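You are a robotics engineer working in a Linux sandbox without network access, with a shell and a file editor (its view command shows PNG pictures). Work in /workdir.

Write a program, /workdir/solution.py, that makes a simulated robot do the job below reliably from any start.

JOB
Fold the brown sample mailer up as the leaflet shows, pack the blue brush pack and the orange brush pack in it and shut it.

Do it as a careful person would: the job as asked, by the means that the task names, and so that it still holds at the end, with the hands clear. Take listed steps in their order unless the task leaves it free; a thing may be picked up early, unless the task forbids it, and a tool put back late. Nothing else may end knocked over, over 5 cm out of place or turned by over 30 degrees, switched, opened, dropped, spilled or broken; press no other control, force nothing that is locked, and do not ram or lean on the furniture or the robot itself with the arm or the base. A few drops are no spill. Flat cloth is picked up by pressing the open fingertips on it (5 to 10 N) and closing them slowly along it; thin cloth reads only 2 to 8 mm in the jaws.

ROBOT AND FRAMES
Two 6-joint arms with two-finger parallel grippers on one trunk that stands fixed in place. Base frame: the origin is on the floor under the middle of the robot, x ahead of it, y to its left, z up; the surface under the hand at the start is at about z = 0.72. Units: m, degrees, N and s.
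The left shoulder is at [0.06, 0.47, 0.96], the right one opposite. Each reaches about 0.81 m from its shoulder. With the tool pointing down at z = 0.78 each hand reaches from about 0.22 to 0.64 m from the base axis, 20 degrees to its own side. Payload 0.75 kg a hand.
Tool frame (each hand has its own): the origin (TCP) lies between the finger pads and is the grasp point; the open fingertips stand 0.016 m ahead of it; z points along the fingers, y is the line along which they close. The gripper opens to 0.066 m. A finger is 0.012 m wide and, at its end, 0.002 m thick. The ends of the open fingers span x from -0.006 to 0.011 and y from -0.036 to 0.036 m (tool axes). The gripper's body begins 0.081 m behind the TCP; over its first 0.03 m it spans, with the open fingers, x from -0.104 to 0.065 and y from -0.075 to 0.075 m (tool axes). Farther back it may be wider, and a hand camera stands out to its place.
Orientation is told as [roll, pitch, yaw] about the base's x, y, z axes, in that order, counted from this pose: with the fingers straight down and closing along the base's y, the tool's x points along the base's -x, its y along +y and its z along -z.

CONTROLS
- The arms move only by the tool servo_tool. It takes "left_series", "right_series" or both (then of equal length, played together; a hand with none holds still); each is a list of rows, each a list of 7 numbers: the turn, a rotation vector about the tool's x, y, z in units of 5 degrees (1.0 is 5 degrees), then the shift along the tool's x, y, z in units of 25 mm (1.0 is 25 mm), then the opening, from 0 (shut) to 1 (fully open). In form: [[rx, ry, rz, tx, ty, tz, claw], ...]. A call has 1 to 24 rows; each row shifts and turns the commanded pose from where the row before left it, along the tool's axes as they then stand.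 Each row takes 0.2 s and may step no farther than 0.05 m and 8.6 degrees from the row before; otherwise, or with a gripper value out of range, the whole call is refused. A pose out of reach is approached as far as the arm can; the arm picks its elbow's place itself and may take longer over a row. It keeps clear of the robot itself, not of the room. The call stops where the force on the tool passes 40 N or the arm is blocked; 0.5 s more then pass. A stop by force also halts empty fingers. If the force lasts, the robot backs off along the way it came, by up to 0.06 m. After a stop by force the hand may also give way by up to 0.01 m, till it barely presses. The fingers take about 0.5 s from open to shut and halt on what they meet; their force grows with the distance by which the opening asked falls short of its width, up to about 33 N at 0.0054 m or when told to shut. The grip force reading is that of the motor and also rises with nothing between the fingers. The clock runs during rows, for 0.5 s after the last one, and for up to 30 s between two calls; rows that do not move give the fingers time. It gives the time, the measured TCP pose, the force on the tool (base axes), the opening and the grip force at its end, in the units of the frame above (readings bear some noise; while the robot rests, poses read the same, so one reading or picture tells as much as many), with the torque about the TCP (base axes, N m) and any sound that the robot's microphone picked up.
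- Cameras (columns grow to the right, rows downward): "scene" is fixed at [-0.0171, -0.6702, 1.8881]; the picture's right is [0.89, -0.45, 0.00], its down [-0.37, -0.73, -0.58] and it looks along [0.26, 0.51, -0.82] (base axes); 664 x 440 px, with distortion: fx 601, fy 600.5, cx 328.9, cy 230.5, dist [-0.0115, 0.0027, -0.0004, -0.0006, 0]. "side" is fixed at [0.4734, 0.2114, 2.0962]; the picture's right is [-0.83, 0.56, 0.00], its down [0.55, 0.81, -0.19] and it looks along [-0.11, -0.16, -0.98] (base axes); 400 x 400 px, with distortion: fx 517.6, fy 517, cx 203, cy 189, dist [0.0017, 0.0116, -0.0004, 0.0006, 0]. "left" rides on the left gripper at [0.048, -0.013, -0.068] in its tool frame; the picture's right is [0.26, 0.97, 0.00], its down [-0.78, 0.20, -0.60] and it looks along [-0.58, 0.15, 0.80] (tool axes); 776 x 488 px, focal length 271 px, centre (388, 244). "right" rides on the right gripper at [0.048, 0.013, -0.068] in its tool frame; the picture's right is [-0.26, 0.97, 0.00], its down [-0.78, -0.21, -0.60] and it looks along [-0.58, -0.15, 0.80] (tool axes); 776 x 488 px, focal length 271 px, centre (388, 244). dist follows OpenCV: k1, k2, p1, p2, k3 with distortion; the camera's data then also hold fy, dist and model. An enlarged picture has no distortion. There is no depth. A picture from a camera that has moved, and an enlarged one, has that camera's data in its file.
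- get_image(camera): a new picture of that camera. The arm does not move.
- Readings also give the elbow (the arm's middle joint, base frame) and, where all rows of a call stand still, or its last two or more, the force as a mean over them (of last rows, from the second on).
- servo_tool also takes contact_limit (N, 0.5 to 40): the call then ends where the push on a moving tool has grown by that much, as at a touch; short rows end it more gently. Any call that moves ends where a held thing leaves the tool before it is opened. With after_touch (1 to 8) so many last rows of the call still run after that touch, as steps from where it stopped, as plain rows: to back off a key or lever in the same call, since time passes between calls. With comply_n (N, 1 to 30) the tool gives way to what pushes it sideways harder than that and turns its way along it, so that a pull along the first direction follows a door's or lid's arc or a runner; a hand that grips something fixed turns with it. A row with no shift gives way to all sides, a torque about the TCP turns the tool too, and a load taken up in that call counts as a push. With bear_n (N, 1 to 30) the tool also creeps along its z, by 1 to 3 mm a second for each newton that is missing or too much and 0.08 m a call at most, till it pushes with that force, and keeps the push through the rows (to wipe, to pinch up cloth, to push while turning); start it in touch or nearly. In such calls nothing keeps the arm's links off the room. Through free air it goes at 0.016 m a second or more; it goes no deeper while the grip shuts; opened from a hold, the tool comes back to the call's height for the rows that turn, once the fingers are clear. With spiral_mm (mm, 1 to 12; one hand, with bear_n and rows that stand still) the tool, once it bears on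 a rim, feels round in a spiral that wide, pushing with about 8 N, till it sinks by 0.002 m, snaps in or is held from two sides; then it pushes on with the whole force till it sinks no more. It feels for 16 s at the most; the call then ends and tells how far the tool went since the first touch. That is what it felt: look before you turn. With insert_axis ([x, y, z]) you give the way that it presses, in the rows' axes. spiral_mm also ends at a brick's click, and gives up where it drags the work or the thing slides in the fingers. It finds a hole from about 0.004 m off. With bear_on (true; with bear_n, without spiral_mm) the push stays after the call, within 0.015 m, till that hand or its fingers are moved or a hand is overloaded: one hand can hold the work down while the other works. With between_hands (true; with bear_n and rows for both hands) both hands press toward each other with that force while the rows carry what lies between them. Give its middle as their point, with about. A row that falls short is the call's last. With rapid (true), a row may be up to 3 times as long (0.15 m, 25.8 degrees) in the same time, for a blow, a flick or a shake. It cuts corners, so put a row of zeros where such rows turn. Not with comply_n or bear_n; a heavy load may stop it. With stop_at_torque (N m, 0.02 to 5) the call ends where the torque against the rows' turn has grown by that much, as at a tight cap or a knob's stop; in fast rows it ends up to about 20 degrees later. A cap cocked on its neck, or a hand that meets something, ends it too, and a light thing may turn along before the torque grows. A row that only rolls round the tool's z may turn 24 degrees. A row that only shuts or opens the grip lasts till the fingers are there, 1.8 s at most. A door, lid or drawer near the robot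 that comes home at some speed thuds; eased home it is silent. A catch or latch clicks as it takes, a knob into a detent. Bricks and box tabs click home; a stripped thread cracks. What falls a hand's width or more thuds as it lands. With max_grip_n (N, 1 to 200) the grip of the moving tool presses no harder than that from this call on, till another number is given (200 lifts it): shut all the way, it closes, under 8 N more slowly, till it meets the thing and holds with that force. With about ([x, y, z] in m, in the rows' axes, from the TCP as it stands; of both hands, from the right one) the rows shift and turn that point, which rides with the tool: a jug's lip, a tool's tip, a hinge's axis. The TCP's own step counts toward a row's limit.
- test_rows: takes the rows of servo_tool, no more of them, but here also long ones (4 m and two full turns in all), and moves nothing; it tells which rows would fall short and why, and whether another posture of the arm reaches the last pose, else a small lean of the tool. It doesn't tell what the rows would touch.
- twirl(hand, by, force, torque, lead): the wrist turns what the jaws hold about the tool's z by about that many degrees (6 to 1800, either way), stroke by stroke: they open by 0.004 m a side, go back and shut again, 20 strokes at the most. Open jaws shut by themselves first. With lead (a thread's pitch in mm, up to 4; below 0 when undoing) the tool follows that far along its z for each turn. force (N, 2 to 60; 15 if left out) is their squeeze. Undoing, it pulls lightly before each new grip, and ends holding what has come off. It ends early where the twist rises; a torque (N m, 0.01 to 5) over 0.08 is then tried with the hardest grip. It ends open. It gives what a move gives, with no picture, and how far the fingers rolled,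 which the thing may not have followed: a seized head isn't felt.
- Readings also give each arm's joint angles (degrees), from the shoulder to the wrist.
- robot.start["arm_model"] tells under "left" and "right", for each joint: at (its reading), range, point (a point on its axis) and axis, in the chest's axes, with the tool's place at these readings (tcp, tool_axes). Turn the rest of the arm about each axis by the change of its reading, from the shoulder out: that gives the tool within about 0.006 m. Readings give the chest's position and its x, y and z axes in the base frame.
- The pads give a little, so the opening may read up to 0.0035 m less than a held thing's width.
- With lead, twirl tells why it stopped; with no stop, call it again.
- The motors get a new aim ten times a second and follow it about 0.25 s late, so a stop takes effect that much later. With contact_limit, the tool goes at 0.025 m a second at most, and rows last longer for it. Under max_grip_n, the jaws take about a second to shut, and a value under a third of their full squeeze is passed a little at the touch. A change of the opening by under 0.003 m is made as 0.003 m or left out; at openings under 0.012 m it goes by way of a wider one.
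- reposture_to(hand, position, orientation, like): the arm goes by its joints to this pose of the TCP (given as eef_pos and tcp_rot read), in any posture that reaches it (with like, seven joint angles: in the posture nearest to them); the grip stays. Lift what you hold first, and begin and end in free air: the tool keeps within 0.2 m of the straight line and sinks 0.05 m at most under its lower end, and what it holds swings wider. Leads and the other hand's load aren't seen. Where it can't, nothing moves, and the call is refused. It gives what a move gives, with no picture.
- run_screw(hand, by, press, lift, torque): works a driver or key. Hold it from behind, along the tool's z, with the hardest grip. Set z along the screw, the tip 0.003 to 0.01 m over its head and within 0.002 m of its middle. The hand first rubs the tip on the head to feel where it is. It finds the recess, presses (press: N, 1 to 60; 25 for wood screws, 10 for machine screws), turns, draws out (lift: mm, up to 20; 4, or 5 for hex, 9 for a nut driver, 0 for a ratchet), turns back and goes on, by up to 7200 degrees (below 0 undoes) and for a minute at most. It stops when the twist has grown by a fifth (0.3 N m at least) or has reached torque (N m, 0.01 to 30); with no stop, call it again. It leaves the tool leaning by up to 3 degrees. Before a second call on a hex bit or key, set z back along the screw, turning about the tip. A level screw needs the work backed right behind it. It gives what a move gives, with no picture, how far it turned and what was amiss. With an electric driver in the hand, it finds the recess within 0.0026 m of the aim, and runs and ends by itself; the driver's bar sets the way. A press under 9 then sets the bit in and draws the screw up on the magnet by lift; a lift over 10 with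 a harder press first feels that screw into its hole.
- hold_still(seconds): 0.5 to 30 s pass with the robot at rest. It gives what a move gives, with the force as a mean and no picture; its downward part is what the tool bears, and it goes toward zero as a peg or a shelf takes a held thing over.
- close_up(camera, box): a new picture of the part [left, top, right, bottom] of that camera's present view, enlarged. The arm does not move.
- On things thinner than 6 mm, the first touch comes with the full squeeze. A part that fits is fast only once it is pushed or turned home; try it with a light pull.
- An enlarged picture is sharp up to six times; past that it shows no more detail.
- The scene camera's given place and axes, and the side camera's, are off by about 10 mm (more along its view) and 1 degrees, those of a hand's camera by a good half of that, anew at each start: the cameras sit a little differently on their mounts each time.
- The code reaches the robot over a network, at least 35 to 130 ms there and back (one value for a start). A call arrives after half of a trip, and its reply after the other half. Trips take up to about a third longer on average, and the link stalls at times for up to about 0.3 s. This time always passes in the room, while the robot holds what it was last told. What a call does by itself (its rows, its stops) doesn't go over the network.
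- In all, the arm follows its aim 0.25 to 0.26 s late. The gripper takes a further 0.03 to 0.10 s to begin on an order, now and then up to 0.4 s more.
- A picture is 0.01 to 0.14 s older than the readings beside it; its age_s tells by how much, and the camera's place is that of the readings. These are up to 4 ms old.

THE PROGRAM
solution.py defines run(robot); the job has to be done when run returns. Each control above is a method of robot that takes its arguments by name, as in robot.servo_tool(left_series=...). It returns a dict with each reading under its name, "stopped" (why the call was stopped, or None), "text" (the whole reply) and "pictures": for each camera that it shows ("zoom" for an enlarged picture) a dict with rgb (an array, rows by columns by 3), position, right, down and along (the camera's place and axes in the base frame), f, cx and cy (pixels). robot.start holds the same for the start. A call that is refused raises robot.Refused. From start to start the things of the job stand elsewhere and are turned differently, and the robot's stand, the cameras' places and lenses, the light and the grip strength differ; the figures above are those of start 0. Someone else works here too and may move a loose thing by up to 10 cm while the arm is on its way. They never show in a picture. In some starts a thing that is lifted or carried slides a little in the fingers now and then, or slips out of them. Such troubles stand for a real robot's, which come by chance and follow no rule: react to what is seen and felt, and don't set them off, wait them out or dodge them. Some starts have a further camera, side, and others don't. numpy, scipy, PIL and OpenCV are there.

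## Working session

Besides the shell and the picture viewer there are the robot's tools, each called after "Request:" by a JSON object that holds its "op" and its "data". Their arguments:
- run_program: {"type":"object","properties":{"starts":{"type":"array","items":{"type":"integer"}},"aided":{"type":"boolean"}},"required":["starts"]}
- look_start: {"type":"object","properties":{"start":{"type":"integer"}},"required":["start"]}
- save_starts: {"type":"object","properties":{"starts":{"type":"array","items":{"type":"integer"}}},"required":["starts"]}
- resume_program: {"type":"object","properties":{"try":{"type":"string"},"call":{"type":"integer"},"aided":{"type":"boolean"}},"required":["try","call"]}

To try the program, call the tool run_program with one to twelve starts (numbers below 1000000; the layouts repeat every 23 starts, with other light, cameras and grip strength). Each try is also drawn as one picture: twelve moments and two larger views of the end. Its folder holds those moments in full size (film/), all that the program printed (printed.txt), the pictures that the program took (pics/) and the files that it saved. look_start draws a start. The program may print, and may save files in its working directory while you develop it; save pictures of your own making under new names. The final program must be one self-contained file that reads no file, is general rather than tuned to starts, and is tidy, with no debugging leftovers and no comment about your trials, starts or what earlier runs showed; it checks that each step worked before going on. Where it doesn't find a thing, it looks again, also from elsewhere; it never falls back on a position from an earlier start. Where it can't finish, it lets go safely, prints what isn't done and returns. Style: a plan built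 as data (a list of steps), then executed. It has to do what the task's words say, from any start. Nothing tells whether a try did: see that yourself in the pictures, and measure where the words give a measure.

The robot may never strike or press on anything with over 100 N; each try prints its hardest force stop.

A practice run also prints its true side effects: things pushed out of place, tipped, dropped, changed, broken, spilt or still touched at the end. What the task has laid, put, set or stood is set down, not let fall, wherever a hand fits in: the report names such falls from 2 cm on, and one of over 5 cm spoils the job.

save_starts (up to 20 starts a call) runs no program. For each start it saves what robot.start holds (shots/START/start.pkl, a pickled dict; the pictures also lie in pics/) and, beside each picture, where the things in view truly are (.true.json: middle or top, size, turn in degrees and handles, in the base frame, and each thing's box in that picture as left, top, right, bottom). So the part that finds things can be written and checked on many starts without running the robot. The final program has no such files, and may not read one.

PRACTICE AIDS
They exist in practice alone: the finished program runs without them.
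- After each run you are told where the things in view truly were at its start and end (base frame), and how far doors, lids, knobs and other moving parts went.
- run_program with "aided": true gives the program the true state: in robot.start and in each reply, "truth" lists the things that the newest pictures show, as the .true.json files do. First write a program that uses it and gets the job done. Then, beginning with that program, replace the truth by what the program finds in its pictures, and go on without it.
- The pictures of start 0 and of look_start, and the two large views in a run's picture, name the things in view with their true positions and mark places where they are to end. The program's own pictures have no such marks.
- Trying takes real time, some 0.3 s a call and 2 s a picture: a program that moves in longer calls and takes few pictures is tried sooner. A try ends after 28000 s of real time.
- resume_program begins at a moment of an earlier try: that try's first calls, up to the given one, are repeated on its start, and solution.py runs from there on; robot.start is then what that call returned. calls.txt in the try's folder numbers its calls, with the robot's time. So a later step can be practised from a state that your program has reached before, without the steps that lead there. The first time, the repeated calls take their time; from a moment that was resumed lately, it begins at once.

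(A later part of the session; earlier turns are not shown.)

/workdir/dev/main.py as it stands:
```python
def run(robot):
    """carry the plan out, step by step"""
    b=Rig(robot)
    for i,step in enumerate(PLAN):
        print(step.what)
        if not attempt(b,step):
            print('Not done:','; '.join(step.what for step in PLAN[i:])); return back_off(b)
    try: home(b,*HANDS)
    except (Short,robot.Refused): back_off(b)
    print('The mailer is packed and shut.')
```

```bash
cd /workdir/runs; for s in 47 49 51 53 55 56 59 60 61 63; do echo "--- $s"; grep -E "^(==|   Short|  not yet)" 057_start$s/log.txt | awk '/^==/{h=$0;next}{if(h)print substr(h,1,30);h="";print}' | cut -c1-150 | uniq -c; done
```

```text
--- 47
      1 == 6 turn the right back ear i
      1    Short Short stopped in row 15 (right hand): the force on the tool passed its limit at 40 N (the readings are from after the stop); the commanded po
      1 == 13 draw the mailer near 836
      1    Short Short out of reach [('draw_near', 1009), ('carry', 819), ('move', 244), ('send', 228)]
--- 49
      1 == 1 fold the front wall up 69
      3    Short Short out of reach [('front_wall', 886), ('lever', 858), ('press', 260), ('send', 228)]
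      1    Short Short no way for the left hand [('front_wall', 891), ('steer', 327)]
      1 == 6 turn the right back ear i
      1    Short Short stopped in row 22 (right hand): the force on the tool passed its limit at 40 N (the readings are from after the stop); the commanded po
      1 == 11 roll the left wall in 89
      5   not yet
--- 51
      1 == 1 fold the front wall up 79
      1    Short Short no way for the left hand [('front_wall', 886), ('lever', 856), ('steer', 327)]
      1 == 5 bring the mailer near 390
      5    Short Short no way for the left hand [('bring_near', 981), ('take_front', 951), ('steer', 327)]
--- 53
      1 == 1 fold the front wall up 72
      1    Short Short stopped in row 2 (left hand): the force on the tool passed its limit at 40 N (the readings are from after the stop); the commanded pose
--- 55
      1 == 1 fold the front wall up 69
      1    Short Short stopped in row 1 (left hand): the force on the tool passed its limit at 40 N (the readings are from after the stop); the commanded pose
      2    Short Short stopped in row 2 (left hand): the force on the tool passed its limit at 40 N (the readings are from after the stop); the commanded pose
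--- 56
      1 == 1 fold the front wall up 81
      1    Short Short stopped in row 2 (left hand): the force on the tool passed its limit at 40 N (the readings are from after the stop); the commanded pose
      1    Short Short stopped in row 23 (left hand): the arm was blocked (hand on something outside); the commanded pose is now the measured one [('front_wal
--- 59
      1 == 5 bring the mailer near 338
      1    Short Short it found no way there; nothing moved [('hold_by', 974), ('let_go', 971), ('home', 779), ('travel', 531), ('swing', 201), ('swing', 201)
--- 60
      1 == 1 fold the front wall up 68
      1    Short Short stopped in row 2 (left hand): the force on the tool passed its limit at 40 N (the readings are from after the stop); the commanded pose
--- 61
      1 == 4 crease the back wall 268.
      1   not yet
      1 == 5 bring the mailer near 388
      5    Short Short no way for the left hand [('bring_near', 981), ('take_front', 951), ('steer', 327)]
--- 63
```

```bash
cd /workdir/runs; sed -n '/^== 16/,$p' 057_start59/log.txt | cut -c1-150 | head -32
```

```text
== 16 pack the blue brush pack 823.0 365 real 2182
   look#370 v1 hit 1.00/210 err [-0.5 -0.9 -0.2] back 89-1 lid 1+1  
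   blue b at [  69. -371.   13.] tilt 0  0.81 err [-3. -2. -0.] yaw 0.3 true tilt 0
   blue b at [  68. -369.   14.] tilt 1  0.78 err [-3. -0.  1.] yaw 0.3 true tilt 0
   steer 56 (23,-108,-127) (25,-153,-81) (25,-153,-81)
   blue b at [  68. -371.   13.] tilt 1  0.84 err [-3. -2.  0.] yaw 0.7 true tilt 0
pack gripped r[  48 -406   12] F[-2  0  1] w38  |m [0 1] 0 t0 
   look#384 v1 hit 1.00/17 BAD err [-0.3 -0.9 -0.4]  glance
pack down r[  8 -38  44] F[-1 -1  1] w38  |m [0 1] 0 t0 
pack in r[ -3 -39 133] F[ 1  1 -2] w46  |m [0 1] 0 t0 
   look#391 v1 hit 0.97/187 err [-1.   0.3 -0.3]  
   blue b at [16. -2. 12.] tilt 0  0.99 err [ 2. -2.  0.] yaw 0.3 true tilt 0
   blue b at [15. -0. 12.] tilt 0  0.97 err [1. 0. 0.] yaw 0.3 true tilt 0
PicklingError Can't pickle <class '<run_path>.Pack'>: import of module '<run_path>' failed []
fail l[145 247 405] F[ 0 -1  1] w30 r[-24 -50 175] F[-3 -6  0] w66  |m [1 0] 0 t0 
end 880.5 395 real 2298
```

```bash
cd /workdir/runs; for s in 53 55 60 56; do echo "--- $s"; sed -n '/^== 1 /,/^== 2 /p' 057_start$s/log.txt | grep -v "travel\|^  stopped\|^  !" | sed 's/stopped in row \([0-9]*\).*measured one/row \1/;s/stopped in row \([0-9]*\).*\[(.front/row \1 [(front/' | cut -c1-135 | head -${N:-24}; done
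```

```text
--- 53
== 1 fold the front wall up 72.5 45 real 159
   steer 15 (2,-180,90) (24,0,90)
   look#48 v1 hit 0.99/76 err [-0.2 -1.4 -0.2]  glance
pressed l[-80   0   1] F[ 3  1 23] w60  |m [0 0] 0 t0 
bite l[-79  -1   1] F[ 3 -1 20] w51  |m [-1  0] 0 t0 
rolled l[-70  -1  23] F[-5  0 15] w50 front=51 |m [-1  0] 0 t0 
let go l[-53   0  56] F[-1  0 -1] w66 front=25 |m [0 0] 0 t0 
   look#61 v1 hit 0.99/199 err [ 0.5 -0.2 -0.3] front 25-2  
   steer 27 (0,-180,90) (10,0,90) (40,0,90) (42,10,100)
   look#63 v1 hit 0.98/65 err [-0.6 -1.6 -0.2]  glance
pressed l[-83  43   2] F[ 2 -2  9] w66  |m [-1  0] 0 t0 
crimp l[-82  43   3] F[-3 -1  7] w60  |m [-2  0] 0 t0 
crimp l[-81  44   3] F[-8  0 11] w55  |m [-2  0] 0 t0 
crimp l[-78  43   3] F[-8  2 15] w51 front=31 |m [-1 -1] 0 t0 
   Short Short row 2 [('front_wall', 887), ('crimp', 869), ('move', 244), ('send', 228)]
stopped l[-77  43   3] F[0 0 7] w48 r[ 251 -472  382] F[-1  0  0] w66 front=35 |m [-1 -1] 0 t0 
   look#82 v1 hit 0.99/197 err [ 0.3  0.1 -0.6] front 26-2  
   look#84 v2 hit 0.99/361 err [ 0.1  0.  -0.5] front 26-2  
   steer 28 (0,-180,90) (10,-0,90) (40,-0,90) (42,10,100)
   look#86 v1 hit 0.97/66 err [-0.2 -1.4 -0.7]  glance
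pressed l[-81  41   2] F[ 1 -1  5] w66 front=26 |m [0 0] 1 t0 
crimp l[-81  42   2] F[-2 -2  7] w60  |m [-2  1] 1 t0 
crimp l[-80  42   3] F[-6  0 11] w55  |m [-2  1] 1 t0 
crimp l[-78  42   3] F[-9  0 15] w50 front=31 |m [-1  1] 1 t0 
--- 55
== 1 fold the front wall up 69.8 42 real 152
   steer 8 (2,180,-90) (24,-0,-90)
   look#45 v1 hit 1.00/98 err [-0.7  1.2  0.3]  glance
pressed l[-79   0   1] F[ 4 -4 14] w61  |m [0 0] 0 t0 
bite l[-81   2   1] F[ 4 -3 17] w52  |m [-2  1] 0 t0 
rolled l[-71   2  23] F[-6  2 17] w50 front=51 |m [-2  1] 0 t0 
let go l[-54   2  58] F[ 0 -1 -1] w66 front=25 |m [-2  1] 0 t0 
   look#60 v1 hit 0.99/202 err [ 0.8  1.3 -0. ] front 25-2  
   steer 27 (0,-180,-90) (10,0,-90) (40,-0,-90) (42,2,-88)
   look#62 v1 hit 1.00/125 err [ 0.7  1.  -0.1]  glance
pressed l[-82  43   3] F[ 1 -3  8] w66  |m [ 0 -1] 0 t0 
crimp l[-81  43   3] F[-4  1 11] w60  |m [-2 -1] 0 t0 
crimp l[-80  43   3] F[-6  1 13] w55  |m [-2 -1] 0 t0 
   Short Short row 1 [('front_wall', 887), ('crimp', 869), ('move', 244), ('send', 228)]
stopped l[-77  42   5] F[0 0 2] w43 r[ -33 -512  334] F[1 2 1] w66 front=41 |m [-3 -1] 0 t0 
   look#76 v1 hit 0.99/200 err [ 0.6  1.6 -0.7] front 25-2  
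   look#78 v2 hit 0.99/345 err [ 0.5  1.1 -0.7] front 25-2  
   steer 27 (0,-180,-90) (10,-0,-90) (40,-0,-90) (42,1,-89)
   look#80 v1 hit 1.00/123 err [ 0.8  1.  -0.7]  glance
pressed l[-83  43   3] F[ 2 -4  9] w66 front=25 |m [ 0 -1] 1 t0 
crimp l[-82  44   3] F[-6  3 15] w58  |m [-2  0] 1 t0 
crimp l[-80  43   3] F[-8  1 14] w53 front=27 |m [-1  0] 1 t0 
   Short Short row 2 [('front_wall', 887), ('crimp', 869), ('move', 244), ('send', 228)]
stopped l[-77  43   4] F[ 2 -1  0] w52 r[ -36 -511  333] F[0 0 1] w66 front=31 |m [ 1 -1] 1 t0 
--- 60
== 1 fold the front wall up 68.4 41 real 159
   steer 8 (2,-180,-90) (24,-0,-90)
   look#44 v1 hit 1.00/92 err [-0.6  0.4  0.4]  glance
pressed l[-80   0   2] F[ 1 -4 18] w60  |m [1 0] 0 t0 
bite l[-79   1   2] F[ 2 -3 20] w54  |m [-1  1] 0 t0 
rolled l[-69   1  23] F[-5  2 21] w50 front=50 |m [-1  1] 0 t0 
let go l[-52   2  57] F[-1  1 -1] w66 front=24 |m [2 0] 0 t0 
   look#57 v1 hit 0.99/186 err [ 0.6 -0.1  0.1] front 24-2  
   steer 27 (0,-180,-90) (10,0,-90) (40,0,-90) (42,-4,-94)
   look#59 v1 hit 0.99/87 err [0.2 0.2 0.2]  glance
pressed l[-83 -42   3] F[-1 -1 14] w66  |m [-1  0] -0 t0 
crimp l[-81 -41   3] F[-4  1 12] w58  |m [-2  0] -0 t0 
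crimp l[-80 -41   3] F[-7  3 15] w54  |m [-1  0] -0 t0 
crimp l[-78 -42   4] F[-6  3 13] w49 front=34 |m [-1  0] -0 t0 
   Short Short row 2 [('front_wall', 887), ('crimp', 869), ('move', 244), ('send', 228)]
stopped l[-76 -42   4] F[ 2 -1  1] w48 r[-165 -384  383] F[1 1 1] w66 front=36 |m [0 0] -0 t0 
   look#77 v1 hit 0.99/185 err [ 0.2 -0.4 -0.5] front 25-2  
   look#79 v2 hit 0.99/321 err [-0.  -0.8 -0.5] front 25-2  
   steer 27 (0,-180,-90) (10,0,-90) (40,0,-90) (42,-5,-95)
   look#81 v1 hit 0.99/87 err [-0.3 -0.2 -0.4]  glance
pressed l[-82 -44   3] F[-1  0 17] w66 front=25 |m [0 1] 0 t0 
crimp l[-80 -43   3] F[-4  2 11] w59  |m [-1  1] -1 t0 
crimp l[-80 -43   3] F[-7  4 12] w54  |m [-1  1] -1 t0 
crimp l[-78 -43   4] F[-6  3 14] w47 front=36 |m [-1  1] -1 t0 
--- 56
== 1 fold the front wall up 81.0 45 real 178
   steer 12 (2,-180,-90) (24,0,-90)
   look#48 v1 hit 1.00/104 err [-0.8  1.7  0.3]  glance
pressed l[-79   0   2] F[ 2 -4 18] w60  |m [0 0] 0 t0 
bite l[-77   1   2] F[ 2 -3 23] w55  |m [-1  0] 0 t0 
rolled l[-69   0  24] F[-3  3 17] w50 front=51 |m [0 0] 0 t0 
let go l[-52   0  59] F[-1  1 -1] w66 front=24 |m [3 0] 0 t0 
   look#62 v1 hit 0.99/176 err [-0.5  1.3  0.4] front 24-2  
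   steer 25 (0,-180,-90) (10,0,-90) (40,0,-90) (42,-10,-100)
   look#64 v1 hit 0.99/89 err [0.3 2.  0.5]  glance
pressed l[-81 -43   3] F[ 1 -3 11] w66  |m [ 0 -2] -0 t0 
crimp l[-80 -42   3] F[-3  2  9] w59  |m [-1 -2] -0 t0 
crimp l[-80 -42   3] F[-6  3 14] w54  |m [ 0 -1] -0 t0 
crimp l[-77 -42   4] F[-4  0 11] w49 front=32 |m [ 1 -1] -0 t0 
crimp l[-75 -42   5] F[-6  4 15] w46 front=36 |m [ 1 -1] -0 t0 
   Short Short row 2 [('front_wall', 887), ('crimp', 869), ('move', 244), ('send', 228)]
stopped l[-73 -42   5] F[2 0 0] w45 r[ -86 -428  336] F[1 0 1] w66 front=39 |m [ 2 -1] -0 t0 
   look#83 v1 hit 0.99/146 err [-0.1  0.1 -0. ] front 25-1  
   look#85 v2 hit 0.98/379 err [-0.3  0.5 -0. ] front 25-2  
   steer 27 (0,-180,-90) (10,0,-90) (40,-0,-90) (42,-11,-101)
   look#87 v1 hit 0.99/87 err [-0.2  1.8 -0. ]  glance
pressed l[-82 -43   3] F[ 1 -3 14] w66 front=25 |m [ 0 -1] 0 t0 
crimp l[-80 -42   3] F[-2  1 10] w60  |m [-1  0] 0 t0 
crimp l[-79 -42   3] F[-6  3 11] w56  |m [-2  0] 0 t0 
```

```bash
cd /workdir/dev; sed -n '/^def crimp/,/^def nudge/p' bak1/steps.py | head -16 | cut -c1-260; cd ../runs; for d in 056_start* 057_start*; do echo -n "$d: "; sed -n '/^== 1 /,/^== 2 /p' $d/log.txt | grep -E "^(crimp|stopped|pinched)" | awk '{if($1=="crimp"){for(i=1;i<=NF;i++) if($i~/^w[0-9]/) printf "%s ",substr($i,2)} else printf "%s ",toupper(substr($1,1,4))}'; echo; done | cut -c1-170
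```

```text
def crimp(b,h,hinge,out,length,route,top=40,most=8):
    """close the jaws astride a lifted panel till it stands pinched between them"""
    a=b.arm[h]; r=-2; rolls=np.linspace(0,top,5); wide=min(66,length*cos(b.ang['front'])+10)
    way=steer(b,h,[astride(b,hinge,out,r,0,wide,z,most) for z in (35,5)]+[astride(b,hinge,out,r,t,wide,0,most) for t in rolls]+carried(b,astride(b,hinge,out,r,0,0,0,most),route[2::3])+carried(b,astride(b,hinge,out,r,42,0,0,most),route[-1:]),rigid=True)
    approach(b,rise=40,**{h:way[0]}); b.move(free=True,**{h:way[1:2]}); b.settle(h); b.move(step=0.002,**{h:way[2:3]}); b.press(tries=1,**{h:(0,0,-8)}); b.note('pressed',h)
    def opened(w,width): p,R=w[:2]; return p-R[:,1]*np.sign(R[:,1]@b.M@[*out,0])*(wide-width)/2000,R,width
    for w in way[2:7]:
        while True:
            was=a.width; b.move(step=0.004,ang=3,kw={'resume':False,'max_grip_n':25},**{h:[opened(w,max(0,was-9))]}); b.note('crimp',h)
            if a.width<6: b.jaws(h,0,30); b.move(**{h:[opened(way[2],0)]}); return True
            if a.width>was-3: break
    b.wait(2); unbite(b,h); return False
def nudge(b,h,far):
056_start23: 57 50 44 34 23 14 6 PINC 
056_start25: 56 47 39 31 22 11 3 PINC 
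056_start27: 57 50 41 31 21 12 4 PINC 
056_start29: 56 47 38 28 18 8 2 PINC 
056_start31: 56 STOP 57 52 STOP 56 52 46 40 33 25 16 7 2 PINC 
056_start34: 56 49 39 30 20 12 2 PINC 
056_start40: 
056_start45: 57 45 35 26 17 8 2 PINC 
057_start47: 59 55 49 42 36 30 24 17 10 4 PINC 
057_start49: STOP STOP STOP 58 53 47 40 34 28 19 11 4 PINC STOP 45 38 30 23 15 8 3 PINC 
057_start51: STOP 59 54 51 44 38 32 25 18 11 5 PINC 
057_start53: 60 55 51 STOP 60 55 50 45 39 33 26 18 11 4 PINC 
057_start55: 60 55 STOP 58 53 STOP 59 54 49 STOP 59 54 48 42 35 27 20 14 8 2 PINC 
057_start56: 59 54 49 46 STOP 60 56 53 47 40 35 29 14 8 3 PINC STOP 43 35 27 20 14 7 2 PINC 
057_start59: 58 54 47 38 30 22 13 6 2 PINC 
057_start60: 58 54 49 STOP 59 54 47 42 35 27 19 12 6 PINC 
057_start61: 59 55 49 44 37 29 22 16 9 2 PINC 
057_start63: 60 55 48 42 35 29 23 16 9 3 PINC 
```

```bash
cd /workdir/runs; sed -n '/^== 1 /,/^== 2 /p' 057_start59/log.txt | grep -E "^(crimp|pressed|pinched|carried|over|off)" | cut -c1-110; echo; sed -n '/^== 1 /,/^== 2 /p' 056_start25/log.txt | grep -E "^(crimp|pressed|pinched)" | cut -c1-110 | head -14
```

```text
pressed l[-78   0   2] F[ 0 -6 23] w60  |m [0 0] 0 t0 
pressed l[-83 -41   4] F[ 0 -3 12] w66  |m [1 1] 0 t0 
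crimp l[-81 -41   4] F[-3  5 12] w58  |m [0 1] 0 t0 
crimp l[-80 -42   4] F[-4  4 14] w54  |m [0 1] 0 t0 
crimp l[-77 -43   5] F[-3  2 11] w47 front=36 |m [-1  0] 0 t0 
crimp l[-73 -43   6] F[-3  3 12] w38 front=47 |m [-1  0] 0 t0 
crimp l[-68 -43   6] F[-3  3 12] w30 front=56 |m [-1  0] 0 t0 
crimp l[-63 -42   4] F[-1  2 12] w22 front=66 |m [-1  0] -1 t0 
crimp l[-57 -42   4] F[-1  2 10] w13 front=74 |m [1 0] -1 t0 
crimp l[-54 -42   4] F[-2  1 10] w6 front=81 |m [-1  0] 0 t0 
crimp l[-53 -42   4] F[-4  4 10] w2 front=89 |m [-1  0] 0 t0 
pinched l[-53 -42   4] F[-3  5 11] w2  |m [-1  0] 0 t0 
carried to [ 0.335  0.18  -2.   ] l[-47 -44   5] F[ 2 -2 -1] w2  |m [ 4 -2] -0 t1 
over l[-41 -42   8] F[-8  5 14] w10 front=129 |m [ 1 -2] -0 t0 
off l[-50 -43   3] F[ 4 -3  4] w40 front=74 |m [10 -3] 1 t0 

pressed l[-80   1   2] F[-1  0 25] w60  |m [0 0] -0 t0 
pressed l[-84  42   4] F[-1  0 13] w66  |m [0 0] -0 t0 
crimp l[-82  42   4] F[-12   1  23] w56  |m [-2  0] -0 t0 
crimp l[-76  42   4] F[-5  1 18] w47 front=37 |m [1 0] -0 t0 
crimp l[-72  42   5] F[-7 -1 19] w39 front=46 |m [0 0] -0 t0 
crimp l[-67  42   3] F[-4 -3 15] w31 front=57 |m [0 0] -0 t0 
crimp l[-65  42   4] F[-6 -1 15] w22 front=66 |m [-2  0] -0 t0 
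crimp l[-60  42   3] F[-5  0 15] w11 front=76 |m [-3  0] -0 t0 
crimp l[-57  42   4] F[-9 -1 20] w3 front=85 |m [-4  0] -0 t0 
pinched l[-56  42   3] F[-9 -1 21] w2 front=89 |m [-4  0] -0 t0 
```

```bash
cd /workdir/runs; f(){ sed -n "/^== $2 /,/^== $(($2+1)) /p" 057_start$1/log.txt | grep -v "travel\|^  stopped\|^  !\|^crimp" | sed 's/stopped in row \([0-9]*\)[^[]*\[/row \1 [/' | cut -c1-${4:-130} | head -$3; }; echo 49; f 49 1 36; echo 56; f 56 1 40 | sed -n '14,22p'; echo 51;  f 51 1 8; grep -h "^  !" 057_start49/log.txt | head -3 | cut -c1-300
```

```text
49
== 1 fold the front wall up 69.5 42 real 161
   steer 3 (32,0,0)
   look#45 v1 hit 1.00/68 err [ 0.1 -0.6  0.2]  glance
down l[-115    0    4] F[-2  2  7] w0  |m [0 0] 0 t0 
nudged l[-93   2   4] F[-2  1  3] w0  |m [18  1] 0 t0 
   look#56 v1 hit 0.98/170 err [-0.1  0.6 -0. ]  
   steer 25 (2,-180,-90) (24,-0,-90)
   look#59 v1 hit 1.00/102 err [-0.2  0.   0.1]  glance
   Short Short out of reach [('front_wall', 886), ('lever', 858), ('press', 260), ('send', 228)]
stopped l[-79   0   2] F[-1  1 11] w60 r[  77 -726  413] F[ 0 -1 -1] w66  |m [ 0 -1] 0 t0 
   look#73 v1 hit 0.99/145 err [1.1 0.7 0.1] front 0+0  
   look#75 v2 hit 1.00/280 err [0.7 0.7 0.1] front 0-0  
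   steer 20 (2,180,-90) (24,0,-90)
   look#78 v1 hit 1.00/103 err [-0.1 -0.5  0.1]  glance
   Short Short out of reach [('front_wall', 886), ('lever', 858), ('press', 260), ('send', 228)]
stopped l[-79   0   2] F[ 2 -2 11] w60 r[  72 -726  414] F[-1  0  0] w66  |m [-1 -1] -0 t0 
   look#88 v1 hit 1.00/207 err [-0.6  1.  -0.2] front 0-0  
   look#90 v2 hit 0.99/364 err [-0.3  0.7 -0.2] front 0-0  
   steer 20 (2,180,-90) (24,-0,-90)
   look#94 v1 hit 1.00/103 err [-0.   0.   0.1]  glance
   Short Short out of reach [('front_wall', 886), ('lever', 858), ('press', 260), ('send', 228)]
stopped l[-80   0   2] F[ 0 -2 11] w60 r[ 107 -391  510] F[2 1 0] w66  |m [ 0 -1] 0 t0 
   look#106 v1 hit 0.99/146 err [ 1.5  1.3 -0.1] front 0-0  
   look#108 v2 hit 0.99/390 err [ 1.   0.8 -0.1] front 0-1  
   steer 18 (2,-180,-90) (24,-0,-90)
   look#111 v1 hit 0.99/104 err [ 0.4  0.  -0.1]  glance
pressed l[-79   0   2] F[ 1 -3 19] w60  |m [-1 -1] 0 t0 
bite l[-78   0   2] F[ 1 -2 21] w56  |m [-2 -1] 0 t0 
rolled l[-69   1  23] F[-1  2 18] w50 front=50 |m [-1  0] 0 t0 
let go l[-55   2  55] F[-1  0 -2] w66 front=24 |m [ 2 -1] 0 t0 
   look#125 v1 hit 0.98/105 err [-0.2  0.1 -0.1] front 24+1  
   look#127 v2 hit 0.93/200 err [-0.   0.3 -0. ] front 24+1  
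   steer 39 (0,-180,-90) (10,0,-90) (40,-0,-90) (42,-3,-93)
   look#129 v1 hit 0.99/93 err [ 0.7 -0.5 -0.1]  glance
pressed l[-83 -42   3] F[ 0 -2 17] w66  |m [0 0] 0 t0 
pinched l[-56 -42   3] F[-10   4  21] w2 front=90 |m [-6  1] 0 t0 
56
   look#83 v1 hit 0.99/146 err [-0.1  0.1 -0. ] front 25-1  
   look#85 v2 hit 0.98/379 err [-0.3  0.5 -0. ] front 25-2  
   steer 27 (0,-180,-90) (10,0,-90) (40,-0,-90) (42,-11,-101)
   look#87 v1 hit 0.99/87 err [-0.2  1.8 -0. ]  glance
pressed l[-82 -43   3] F[ 1 -3 14] w66 front=25 |m [ 0 -1] 0 t0 
pinched l[-55 -42   3] F[-5  5 13] w2 front=89 |m [-3  1] 0 t0 
carried to [ 0.335  0.18  -2.   ] l[-49 -43   5] F[ 3 -3 -1] w2 front=88 back=1 |m [ 3 -2] -1 t1 
   steer 188 (0,-180,-90) (0,-180,-90) (13,39,-89)
   Short Short row 23 [('front_wall', 892), ('move', 244), ('send', 228)]
51
== 1 fold the front wall up 79.7 46 real 168
   steer 7 (32,0,-0)
   look#49 v1 hit 1.00/76 err [ 1.3 -0.8  0.2]  glance
down l[-115    0    3] F[ 2 -2 10] w0  |m [0 0] 0 t0 
nudged l[-92   1   3] F[-3  1  3] w0  |m [18  0] 0 t0 
   look#58 v1 hit 0.99/162 err [-0.1  2.  -0.1]  
   Short Short no way for the left hand [('front_wall', 886), ('lever', 856), ('steer', 327)]
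stopped l[-30  84  95] F[ 1 -1 -2] w66 r[ 263 -512  406] F[0 1 0] w66  |m [ 0 -2] 0 t0 
  ! left hand out of reach, approached as far as the arm can: row 1 (row 1: the arm would meet the robot's body; short by 0.01 m and 2.0 degrees)
  ! left hand out of reach, approached as far as the arm can: row 1 (row 1: the arm would meet the robot's body; short by 0.006 m and 1.0 degrees)
  ! left hand out of reach, approached as far as the arm can: row 1 (row 1: the arm would meet the robot's body; short by 0.005 m and 1.0 degrees)
```

```bash
cd /workdir/runs; f(){ sed -n "/^== $2 /,/^== $(($2+1)) /p" 057_start$1/log.txt | grep -v "travel\|^  stopped\|^  !\|^crimp" | sed 's/stopped in row \([0-9]*\)[^[]*\[/row \1 [/' | cut -c1-${4:-130} | head -$3; }; f 49 1 60 | sed -n '37,52p'; echo 56; f 56 1 40 | sed -n '23,25p'; echo; for s in 47 49 51 53 55 56 59 60 61 63; do echo $s $(grep -A1 "^carried" 057_start$s/log.txt | head -2 | sed 's/F\[[^]]*\]//' | cut -c1-100); done
```

```text
carried to [ 0.335  0.23  -2.   ] l[-49 -39   3] F[-1  6  8] w2 front=89 |m [0 5] 2 t0 
   Short Short no way for the left hand [('front_wall', 891), ('steer', 327)]
stopped l[-51 -39   3] F[-1  6  8] w2 r[ 130 -345  514] F[ 0 -1  0] w66  |m [-2  5] 2 t0 
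   look#159 v1 hit 1.00/186 moved [19  2  3] err [ 0.5  0.9 -0.3] front 50-1  
   look#161 v2 hit 0.99/307 moved [19  1  3] err [ 0.6  0.1 -0. ] front 50-2  
   steer 26 (nan,-180,-90) (10,0,-90) (40,-0,-90) (42,-3,-93)
   look#165 v1 hit 1.00/87 err [ 1.6 -0.4  0.1]  glance
pressed l[-75 -42   3] F[ 0 -4 13] w52 front=50 |m [-1  0] 0 t0 
pinched l[-55 -42   3] F[-10   3  18] w3  |m [-5 -1] 0 t0 
carried to [ 0.335  0.23  -2.   ] l[-46 -44   5] F[ 2 -1 -1] w3 front=83 |m [ 5 -1] 1 t1 
   steer 23 (0,-180,-90) (0,-180,-90) (10,0,-90)
over l[-41 -41   7] F[-5  2  8] w8 front=126 |m [ 7 -3] 1 t0 
off l[-50 -42   3] F[ 3 -4  3] w40 front=71 |m [13 -3] 1 t0 
   look#192 v1 hit 0.99/146 moved [14 -3  1] err [1.  0.2 0.3] front 71-0  
   look#194 v2 hit 1.00/310 moved [14 -3  1] err [1.2 0.2 0.1] front 71+0  
== 2 lift a back ear 381.6 194 real 901
56
stopped l[-52 -56  15] F[2 1 1] w33 r[   8 -463  336] F[0 1 0] w66 front=93 back=0 fearL=45 |m [-57  22] 47 t0 
   look#119 v2 hit 0.94/446 moved [-23  43  37] err [ 2.5 -0.7 -0.4] front 54-1 fearL 23-22 OFF 
   steer 29 (24,0,-0)

47 carried to [ 0.335 0.18 -2. ] l[-48 38 5] w2 front=88 |m [ 2 -2] 1 t1 steer 22 (0,-180,-90) (0,-180,-90) (10,-0,-90)
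49 carried to [ 0.335 0.23 -2. ] l[-49 -39 3] w2 front=89 |m [0 5] 2 t0 Short Short no way for the left hand [('front_wall', 891), ('steer', 327)]
51 carried to [ 0.335 0.18 -2. ] l[-48 41 4] w2 front=87 |m [ 3 -4] -2 t1 steer 19 (0,-180,90) (0,-180,90) (10,-0,90)
53 carried to [ 0.335 0.18 -2. ] l[-50 42 3] w2 front=88 |m [2 1] 1 t1 steer 14 (0,-180,90) (0,-180,90) (10,-0,90)
55 carried to [ 0.335 0.18 -2. ] l[-47 44 4] w2 front=88 |m [4 1] 1 t0 steer 9 (0,-180,-90) (0,-180,-90) (10,0,-90)
56 carried to [ 0.335 0.18 -2. ] l[-49 -43 5] w2 front=88 back=1 |m [ 3 -2] -1 t1 steer 188 (0,-180,-90) (0,-180,-90) (13,39,-89)
59 carried to [ 0.335 0.18 -2. ] l[-47 -44 5] w2 |m [ 4 -2] -0 t1 steer 19 (0,-180,-90) (0,-180,-90) (10,-0,-90)
60 carried to [ 0.335 0.18 -2. ] l[-48 -44 6] w2 front=88 back=2 |m [3 2] 0 t1 steer 27 (0,-180,-90) (0,-180,-90) (10,0,-90)
61 carried to [ 0.335 0.18 -2. ] l[-50 43 4] w2 front=88 |m [1 1] 1 t0 steer 18 (0,-180,-90) (0,-180,-90) (10,0,-90)
63 carried to [ 0.345 0.18 -2. ] l[-47 -43 4] w2 front=88 |m [ 5 -1] 0 t1 steer 7 (0,-180,-90) (0,-180,-90) (10,-0,-90)
```

View /workdir/runs/057_start49/film.png

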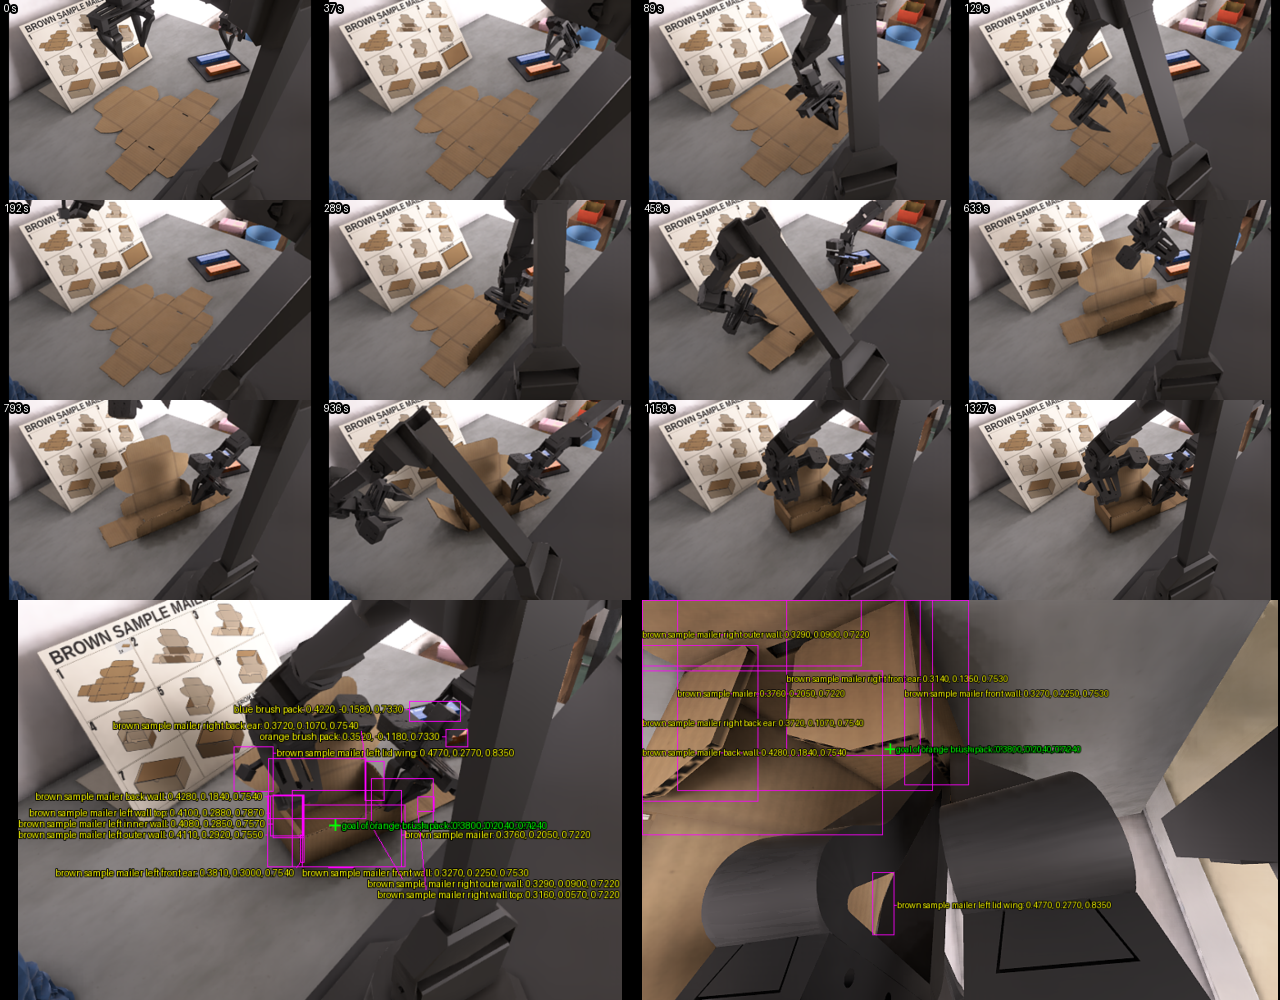

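```bash
cd /workdir/runs; f(){ sed -n "/^== $2 /,/^== $(($2+1)) /p" 057_start$1/log.txt | grep -v "travel\|^  stopped\|^  !\|^crimp" | sed 's/stopped in row \([0-9]*\)[^[]*\[/row \1 [/' | cut -c1-${4:-140} | head -$3; }; f 61 4 11; f 51 4 9 | tail -5; echo 47; f 47 6 9; echo 49; f 49 5 9|tail -4; f 49 6 8;  f 49 11 100 | grep -E "look|side done|wrung" | head -9; f 47 13 4; grep -h "^  !" 057_start47/log.txt | tail -1 | cut -c1-200
```

```text
== 4 crease the back wall 268.3 139 real 655
wall gripped l[87 80 41] F[ 1  1 -2] w2 bearL=6 |m [-3  0] 0 t0 
roll l[25 79 50] F[-1  3  8] w2 back=119 bearL=5 outerL=-1 topL=1 outerR=0 |m [-2  0] 0 t0 
open l[ 0 84 38] F[1 1 0] w50 back=108 bearL=6 outerL=-0 |m [-14  -1] 3 t0 
push l[-6 84 24] F[2 1 2] w50 back=90 |m [-30  -4] 7 t0 
pressed l[-13  85  15] F[ 5  1 16] w48  |m [-35  -5] 9 t0 
off l[40 83 52] F[-2  0  1] w55 back=58 wingL=2 |m [-36  -5] 9 t0 
   look#160 v1 hit 0.98/152 moved [-33  -5   9] err [ 3.1 -1.1 -0.7] front 73-3 back 58+2 lid -0-3 bearL 7-6 OFF 
   look#163 v2 hit 0.97/330 moved [-33  -5   9] err [ 3.1 -1.2 -0.6] front 73-2 back 58+1 lid -0-1  
  not yet
wall gripped l[79 80 47] F[-2  2  3] w2  |m [-3  1] 1 t0 
push l[-4 86 26] F[3 0 3] w51 back=118 bearL=3 topL=1 |m [-11  -3] 3 t0 
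pressed l[-13  86  16] F[ 5  0 14] w51 back=140 bearL=-8 bearR=-7 |m [-11  -3] 3 t0 
off l[39 85 52] F[-3  0  1] w55 back=82 bearL=-1 bearR=-1 |m [-14  -3] 4 t0 
   look#179 v1 hit 0.96/137 moved [-14  -2   4] err [ 0.5  0.3 -0.5] front 71-2 back 82+0 lid 1-1  
   look#183 v2 hit 0.91/288 moved [-14  -1   4] err [-0.2  1.4 -0.4] front 71-0 back 82-0 lid 1-0  
47
== 6 turn the right back ear in 368.1 172 real 877
   steer 67 (64,-93,72) (56,-101,113) (56,-115,116) (32,-135,157) (48,-110,160) (48,-110,174)
start r[  80 -158   47] F[-2 -1  1] w0  |m [ 1 -1] 0 t0 
   Short Short row 15 [('turn_ear', 990), ('move', 244), ('send', 228)]
stopped l[-46  63  42] F[-1  3  0] w2 r[ 78 -97  43] F[3 1 4] w0 front=89 wingL=-1 outerL=1 bearR=19 wingR=53 outerR=-3 topR=2 innerR=1 |m [
   look#190 v1 hit 0.86/144 moved [11  4  1] err [ 3.  -2.2  0.1] bearR 4-5 wingR 26-9 OFF 
   look#193 v2 hit 0.90/280 moved [10  5  1] err [ 2.5 -1.5  0.1] bearR 4-1  
   look#196 v1 hit 0.99/230 err [ 1.9 -2.4  0.2] front 72+1  
   steer 5 (21,106,88)
49
front gripped l[-64  54  45] F[2 1 7] w2 front=80 back=79 |m [-4 -2] 1 t0 
carried to [  0.37    0.19  -24.002] l[-55  58  46] F[-3  2  4] w2 front=88 back=78 |m [-2  1] 1 t0 
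   look#276 v1 hit 1.00/267 err [ 0.3  0.5 -0.3] back 78+0 bearR -1+0  
== 6 turn the right back ear in 583.8 276 real 1368
== 6 turn the right back ear in 583.8 276 real 1368
   steer 66 (48,-78,71) (48,-110,111) (56,-115,91) (56,-115,56) (56,-115,56) (56,-115,91)
start r[  80 -158   49] F[-1 -3  1] w0  |m [ 0 -1] 0 t0 
   Short Short row 22 [('turn_ear', 990), ('move', 244), ('send', 228)]
stopped l[-51  72  45] F[-1  5  0] w2 r[  58 -102   27] F[1 1 2] w0 front=91 lid=-1 bearR=13 topR=1 |m [-2 13] -1 t0 
   look#294 v1 hit 0.96/116 moved [10 11  0] err [1.4 2.7 0.2] bearR 7-0  
   look#298 v2 hit 0.98/218 moved [ 9 10 -1] err [1.  2.5 0.2] bearR 7+0  
   look#300 v1 hit 1.00/101 err [0.7 2.4 0. ] front 71-1  
   look#401 v1 hit 0.94/222 err [ 1.4  2.  -0.3] back 81+0  
    wrung 0 l[11 95 21] F[-4  1  2] w17 front=85.5 back=82.1 fearL=90.0 bearL=90.0 outerL=90.4 topL=75.8 innerL=104.5 g19 
    wrung 0 l[11 98 21] F[-3  3  5] w23 front=85.7 back=81.9 fearL=90.0 bearL=90.0 outerL=90.4 topL=76.6 innerL=103.7 g19 
    wrung 0 l[11 99 21] F[-4  4  5] w24 front=85.8 back=81.8 fearL=90.0 bearL=90.0 outerL=90.4 topL=76.0 innerL=104.3 g18 
side done l[-11  86 115] F[-1  1 -2] w33 fearL=90 outerL=90 topL=73 innerL=106 |m [-3  0] 1 t0 
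   look#427 v1 hit 0.97/209 err [ 0.3  0.9 -0.6] outerL 90-0 topL 73-14 innerL 106-14  
   look#441 v1 hit 0.88/185 err [ 1.1  1.1 -0.1] back 91-0 topL 74-14 innerL 105-13  
    wrung 0 l[12 94 23] F[-5  1  4] w17 front=86.0 back=81.7 fearL=90.0 bearL=90.0 outerL=90.4 topL=74.7 innerL=105.5 g17 
    wrung 0 l[14 96 22] F[-2  3  4] w22 front=86.1 back=81.8 fearL=90.0 bearL=90.0 outerL=90.4 topL=75.9 innerL=104.4 g18 
== 13 draw the mailer near 836.7 345 real 2154
   Short Short out of reach [('draw_near', 1009), ('carry', 819), ('move', 244), ('send', 228)]
stopped l[-46 -23  44] F[-2  4  6] w2 r[ -31 -120  134] F[-1 -3  2] w66 bearR=87 outerR=46 |m [  4 -75] 2 t1 
   look#359 v1 hit 0.96/274 moved [  6 -78   2] err [ 3.7 -2.2 -0.1] topL 88-7 innerL 91+7 OFF 
  ! heard: click
```

```bash
cd /workdir/dev; wc -l lib0.py kin.py model.py motion.py plan.py see.py look.py fit.py track.py packs.py steps.py main.py aids.py rem.py; ls /tmp/out | head -30; ps aux | grep drv | head
```

```text
   53 lib0.py
   25 kin.py
   66 model.py
  126 motion.py
   82 plan.py
  109 see.py
   82 look.py
   87 fit.py
   66 track.py
   68 packs.py
  437 steps.py
   10 main.py
   59 aids.py
   29 rem.py
 1299 total
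0.txt
1.txt
10.txt
11.txt
12.txt
13.txt
14.txt
15.txt
16.txt
17.txt
18.txt
19.txt
2.txt
20.txt
21.txt
22.txt
3.txt
4.txt
5.txt
6.txt
7.txt
8.txt
9.txt
agent    13431  0.0  0.1   5260  4212 ?        SN   19:05   0:00 bash -c for n in $(seq 0 22); do OMP_NUM_THREADS=1 P= python3 drv.py $n 0 30 "mu_f=0.9,mu_c=0.7,mu_t=0.8" > /tmp/out/$n.txt 2>&1; done
agent    14197  0.0  0.0   4320  2684 ?        S    20:13   0:00 grep drv
```

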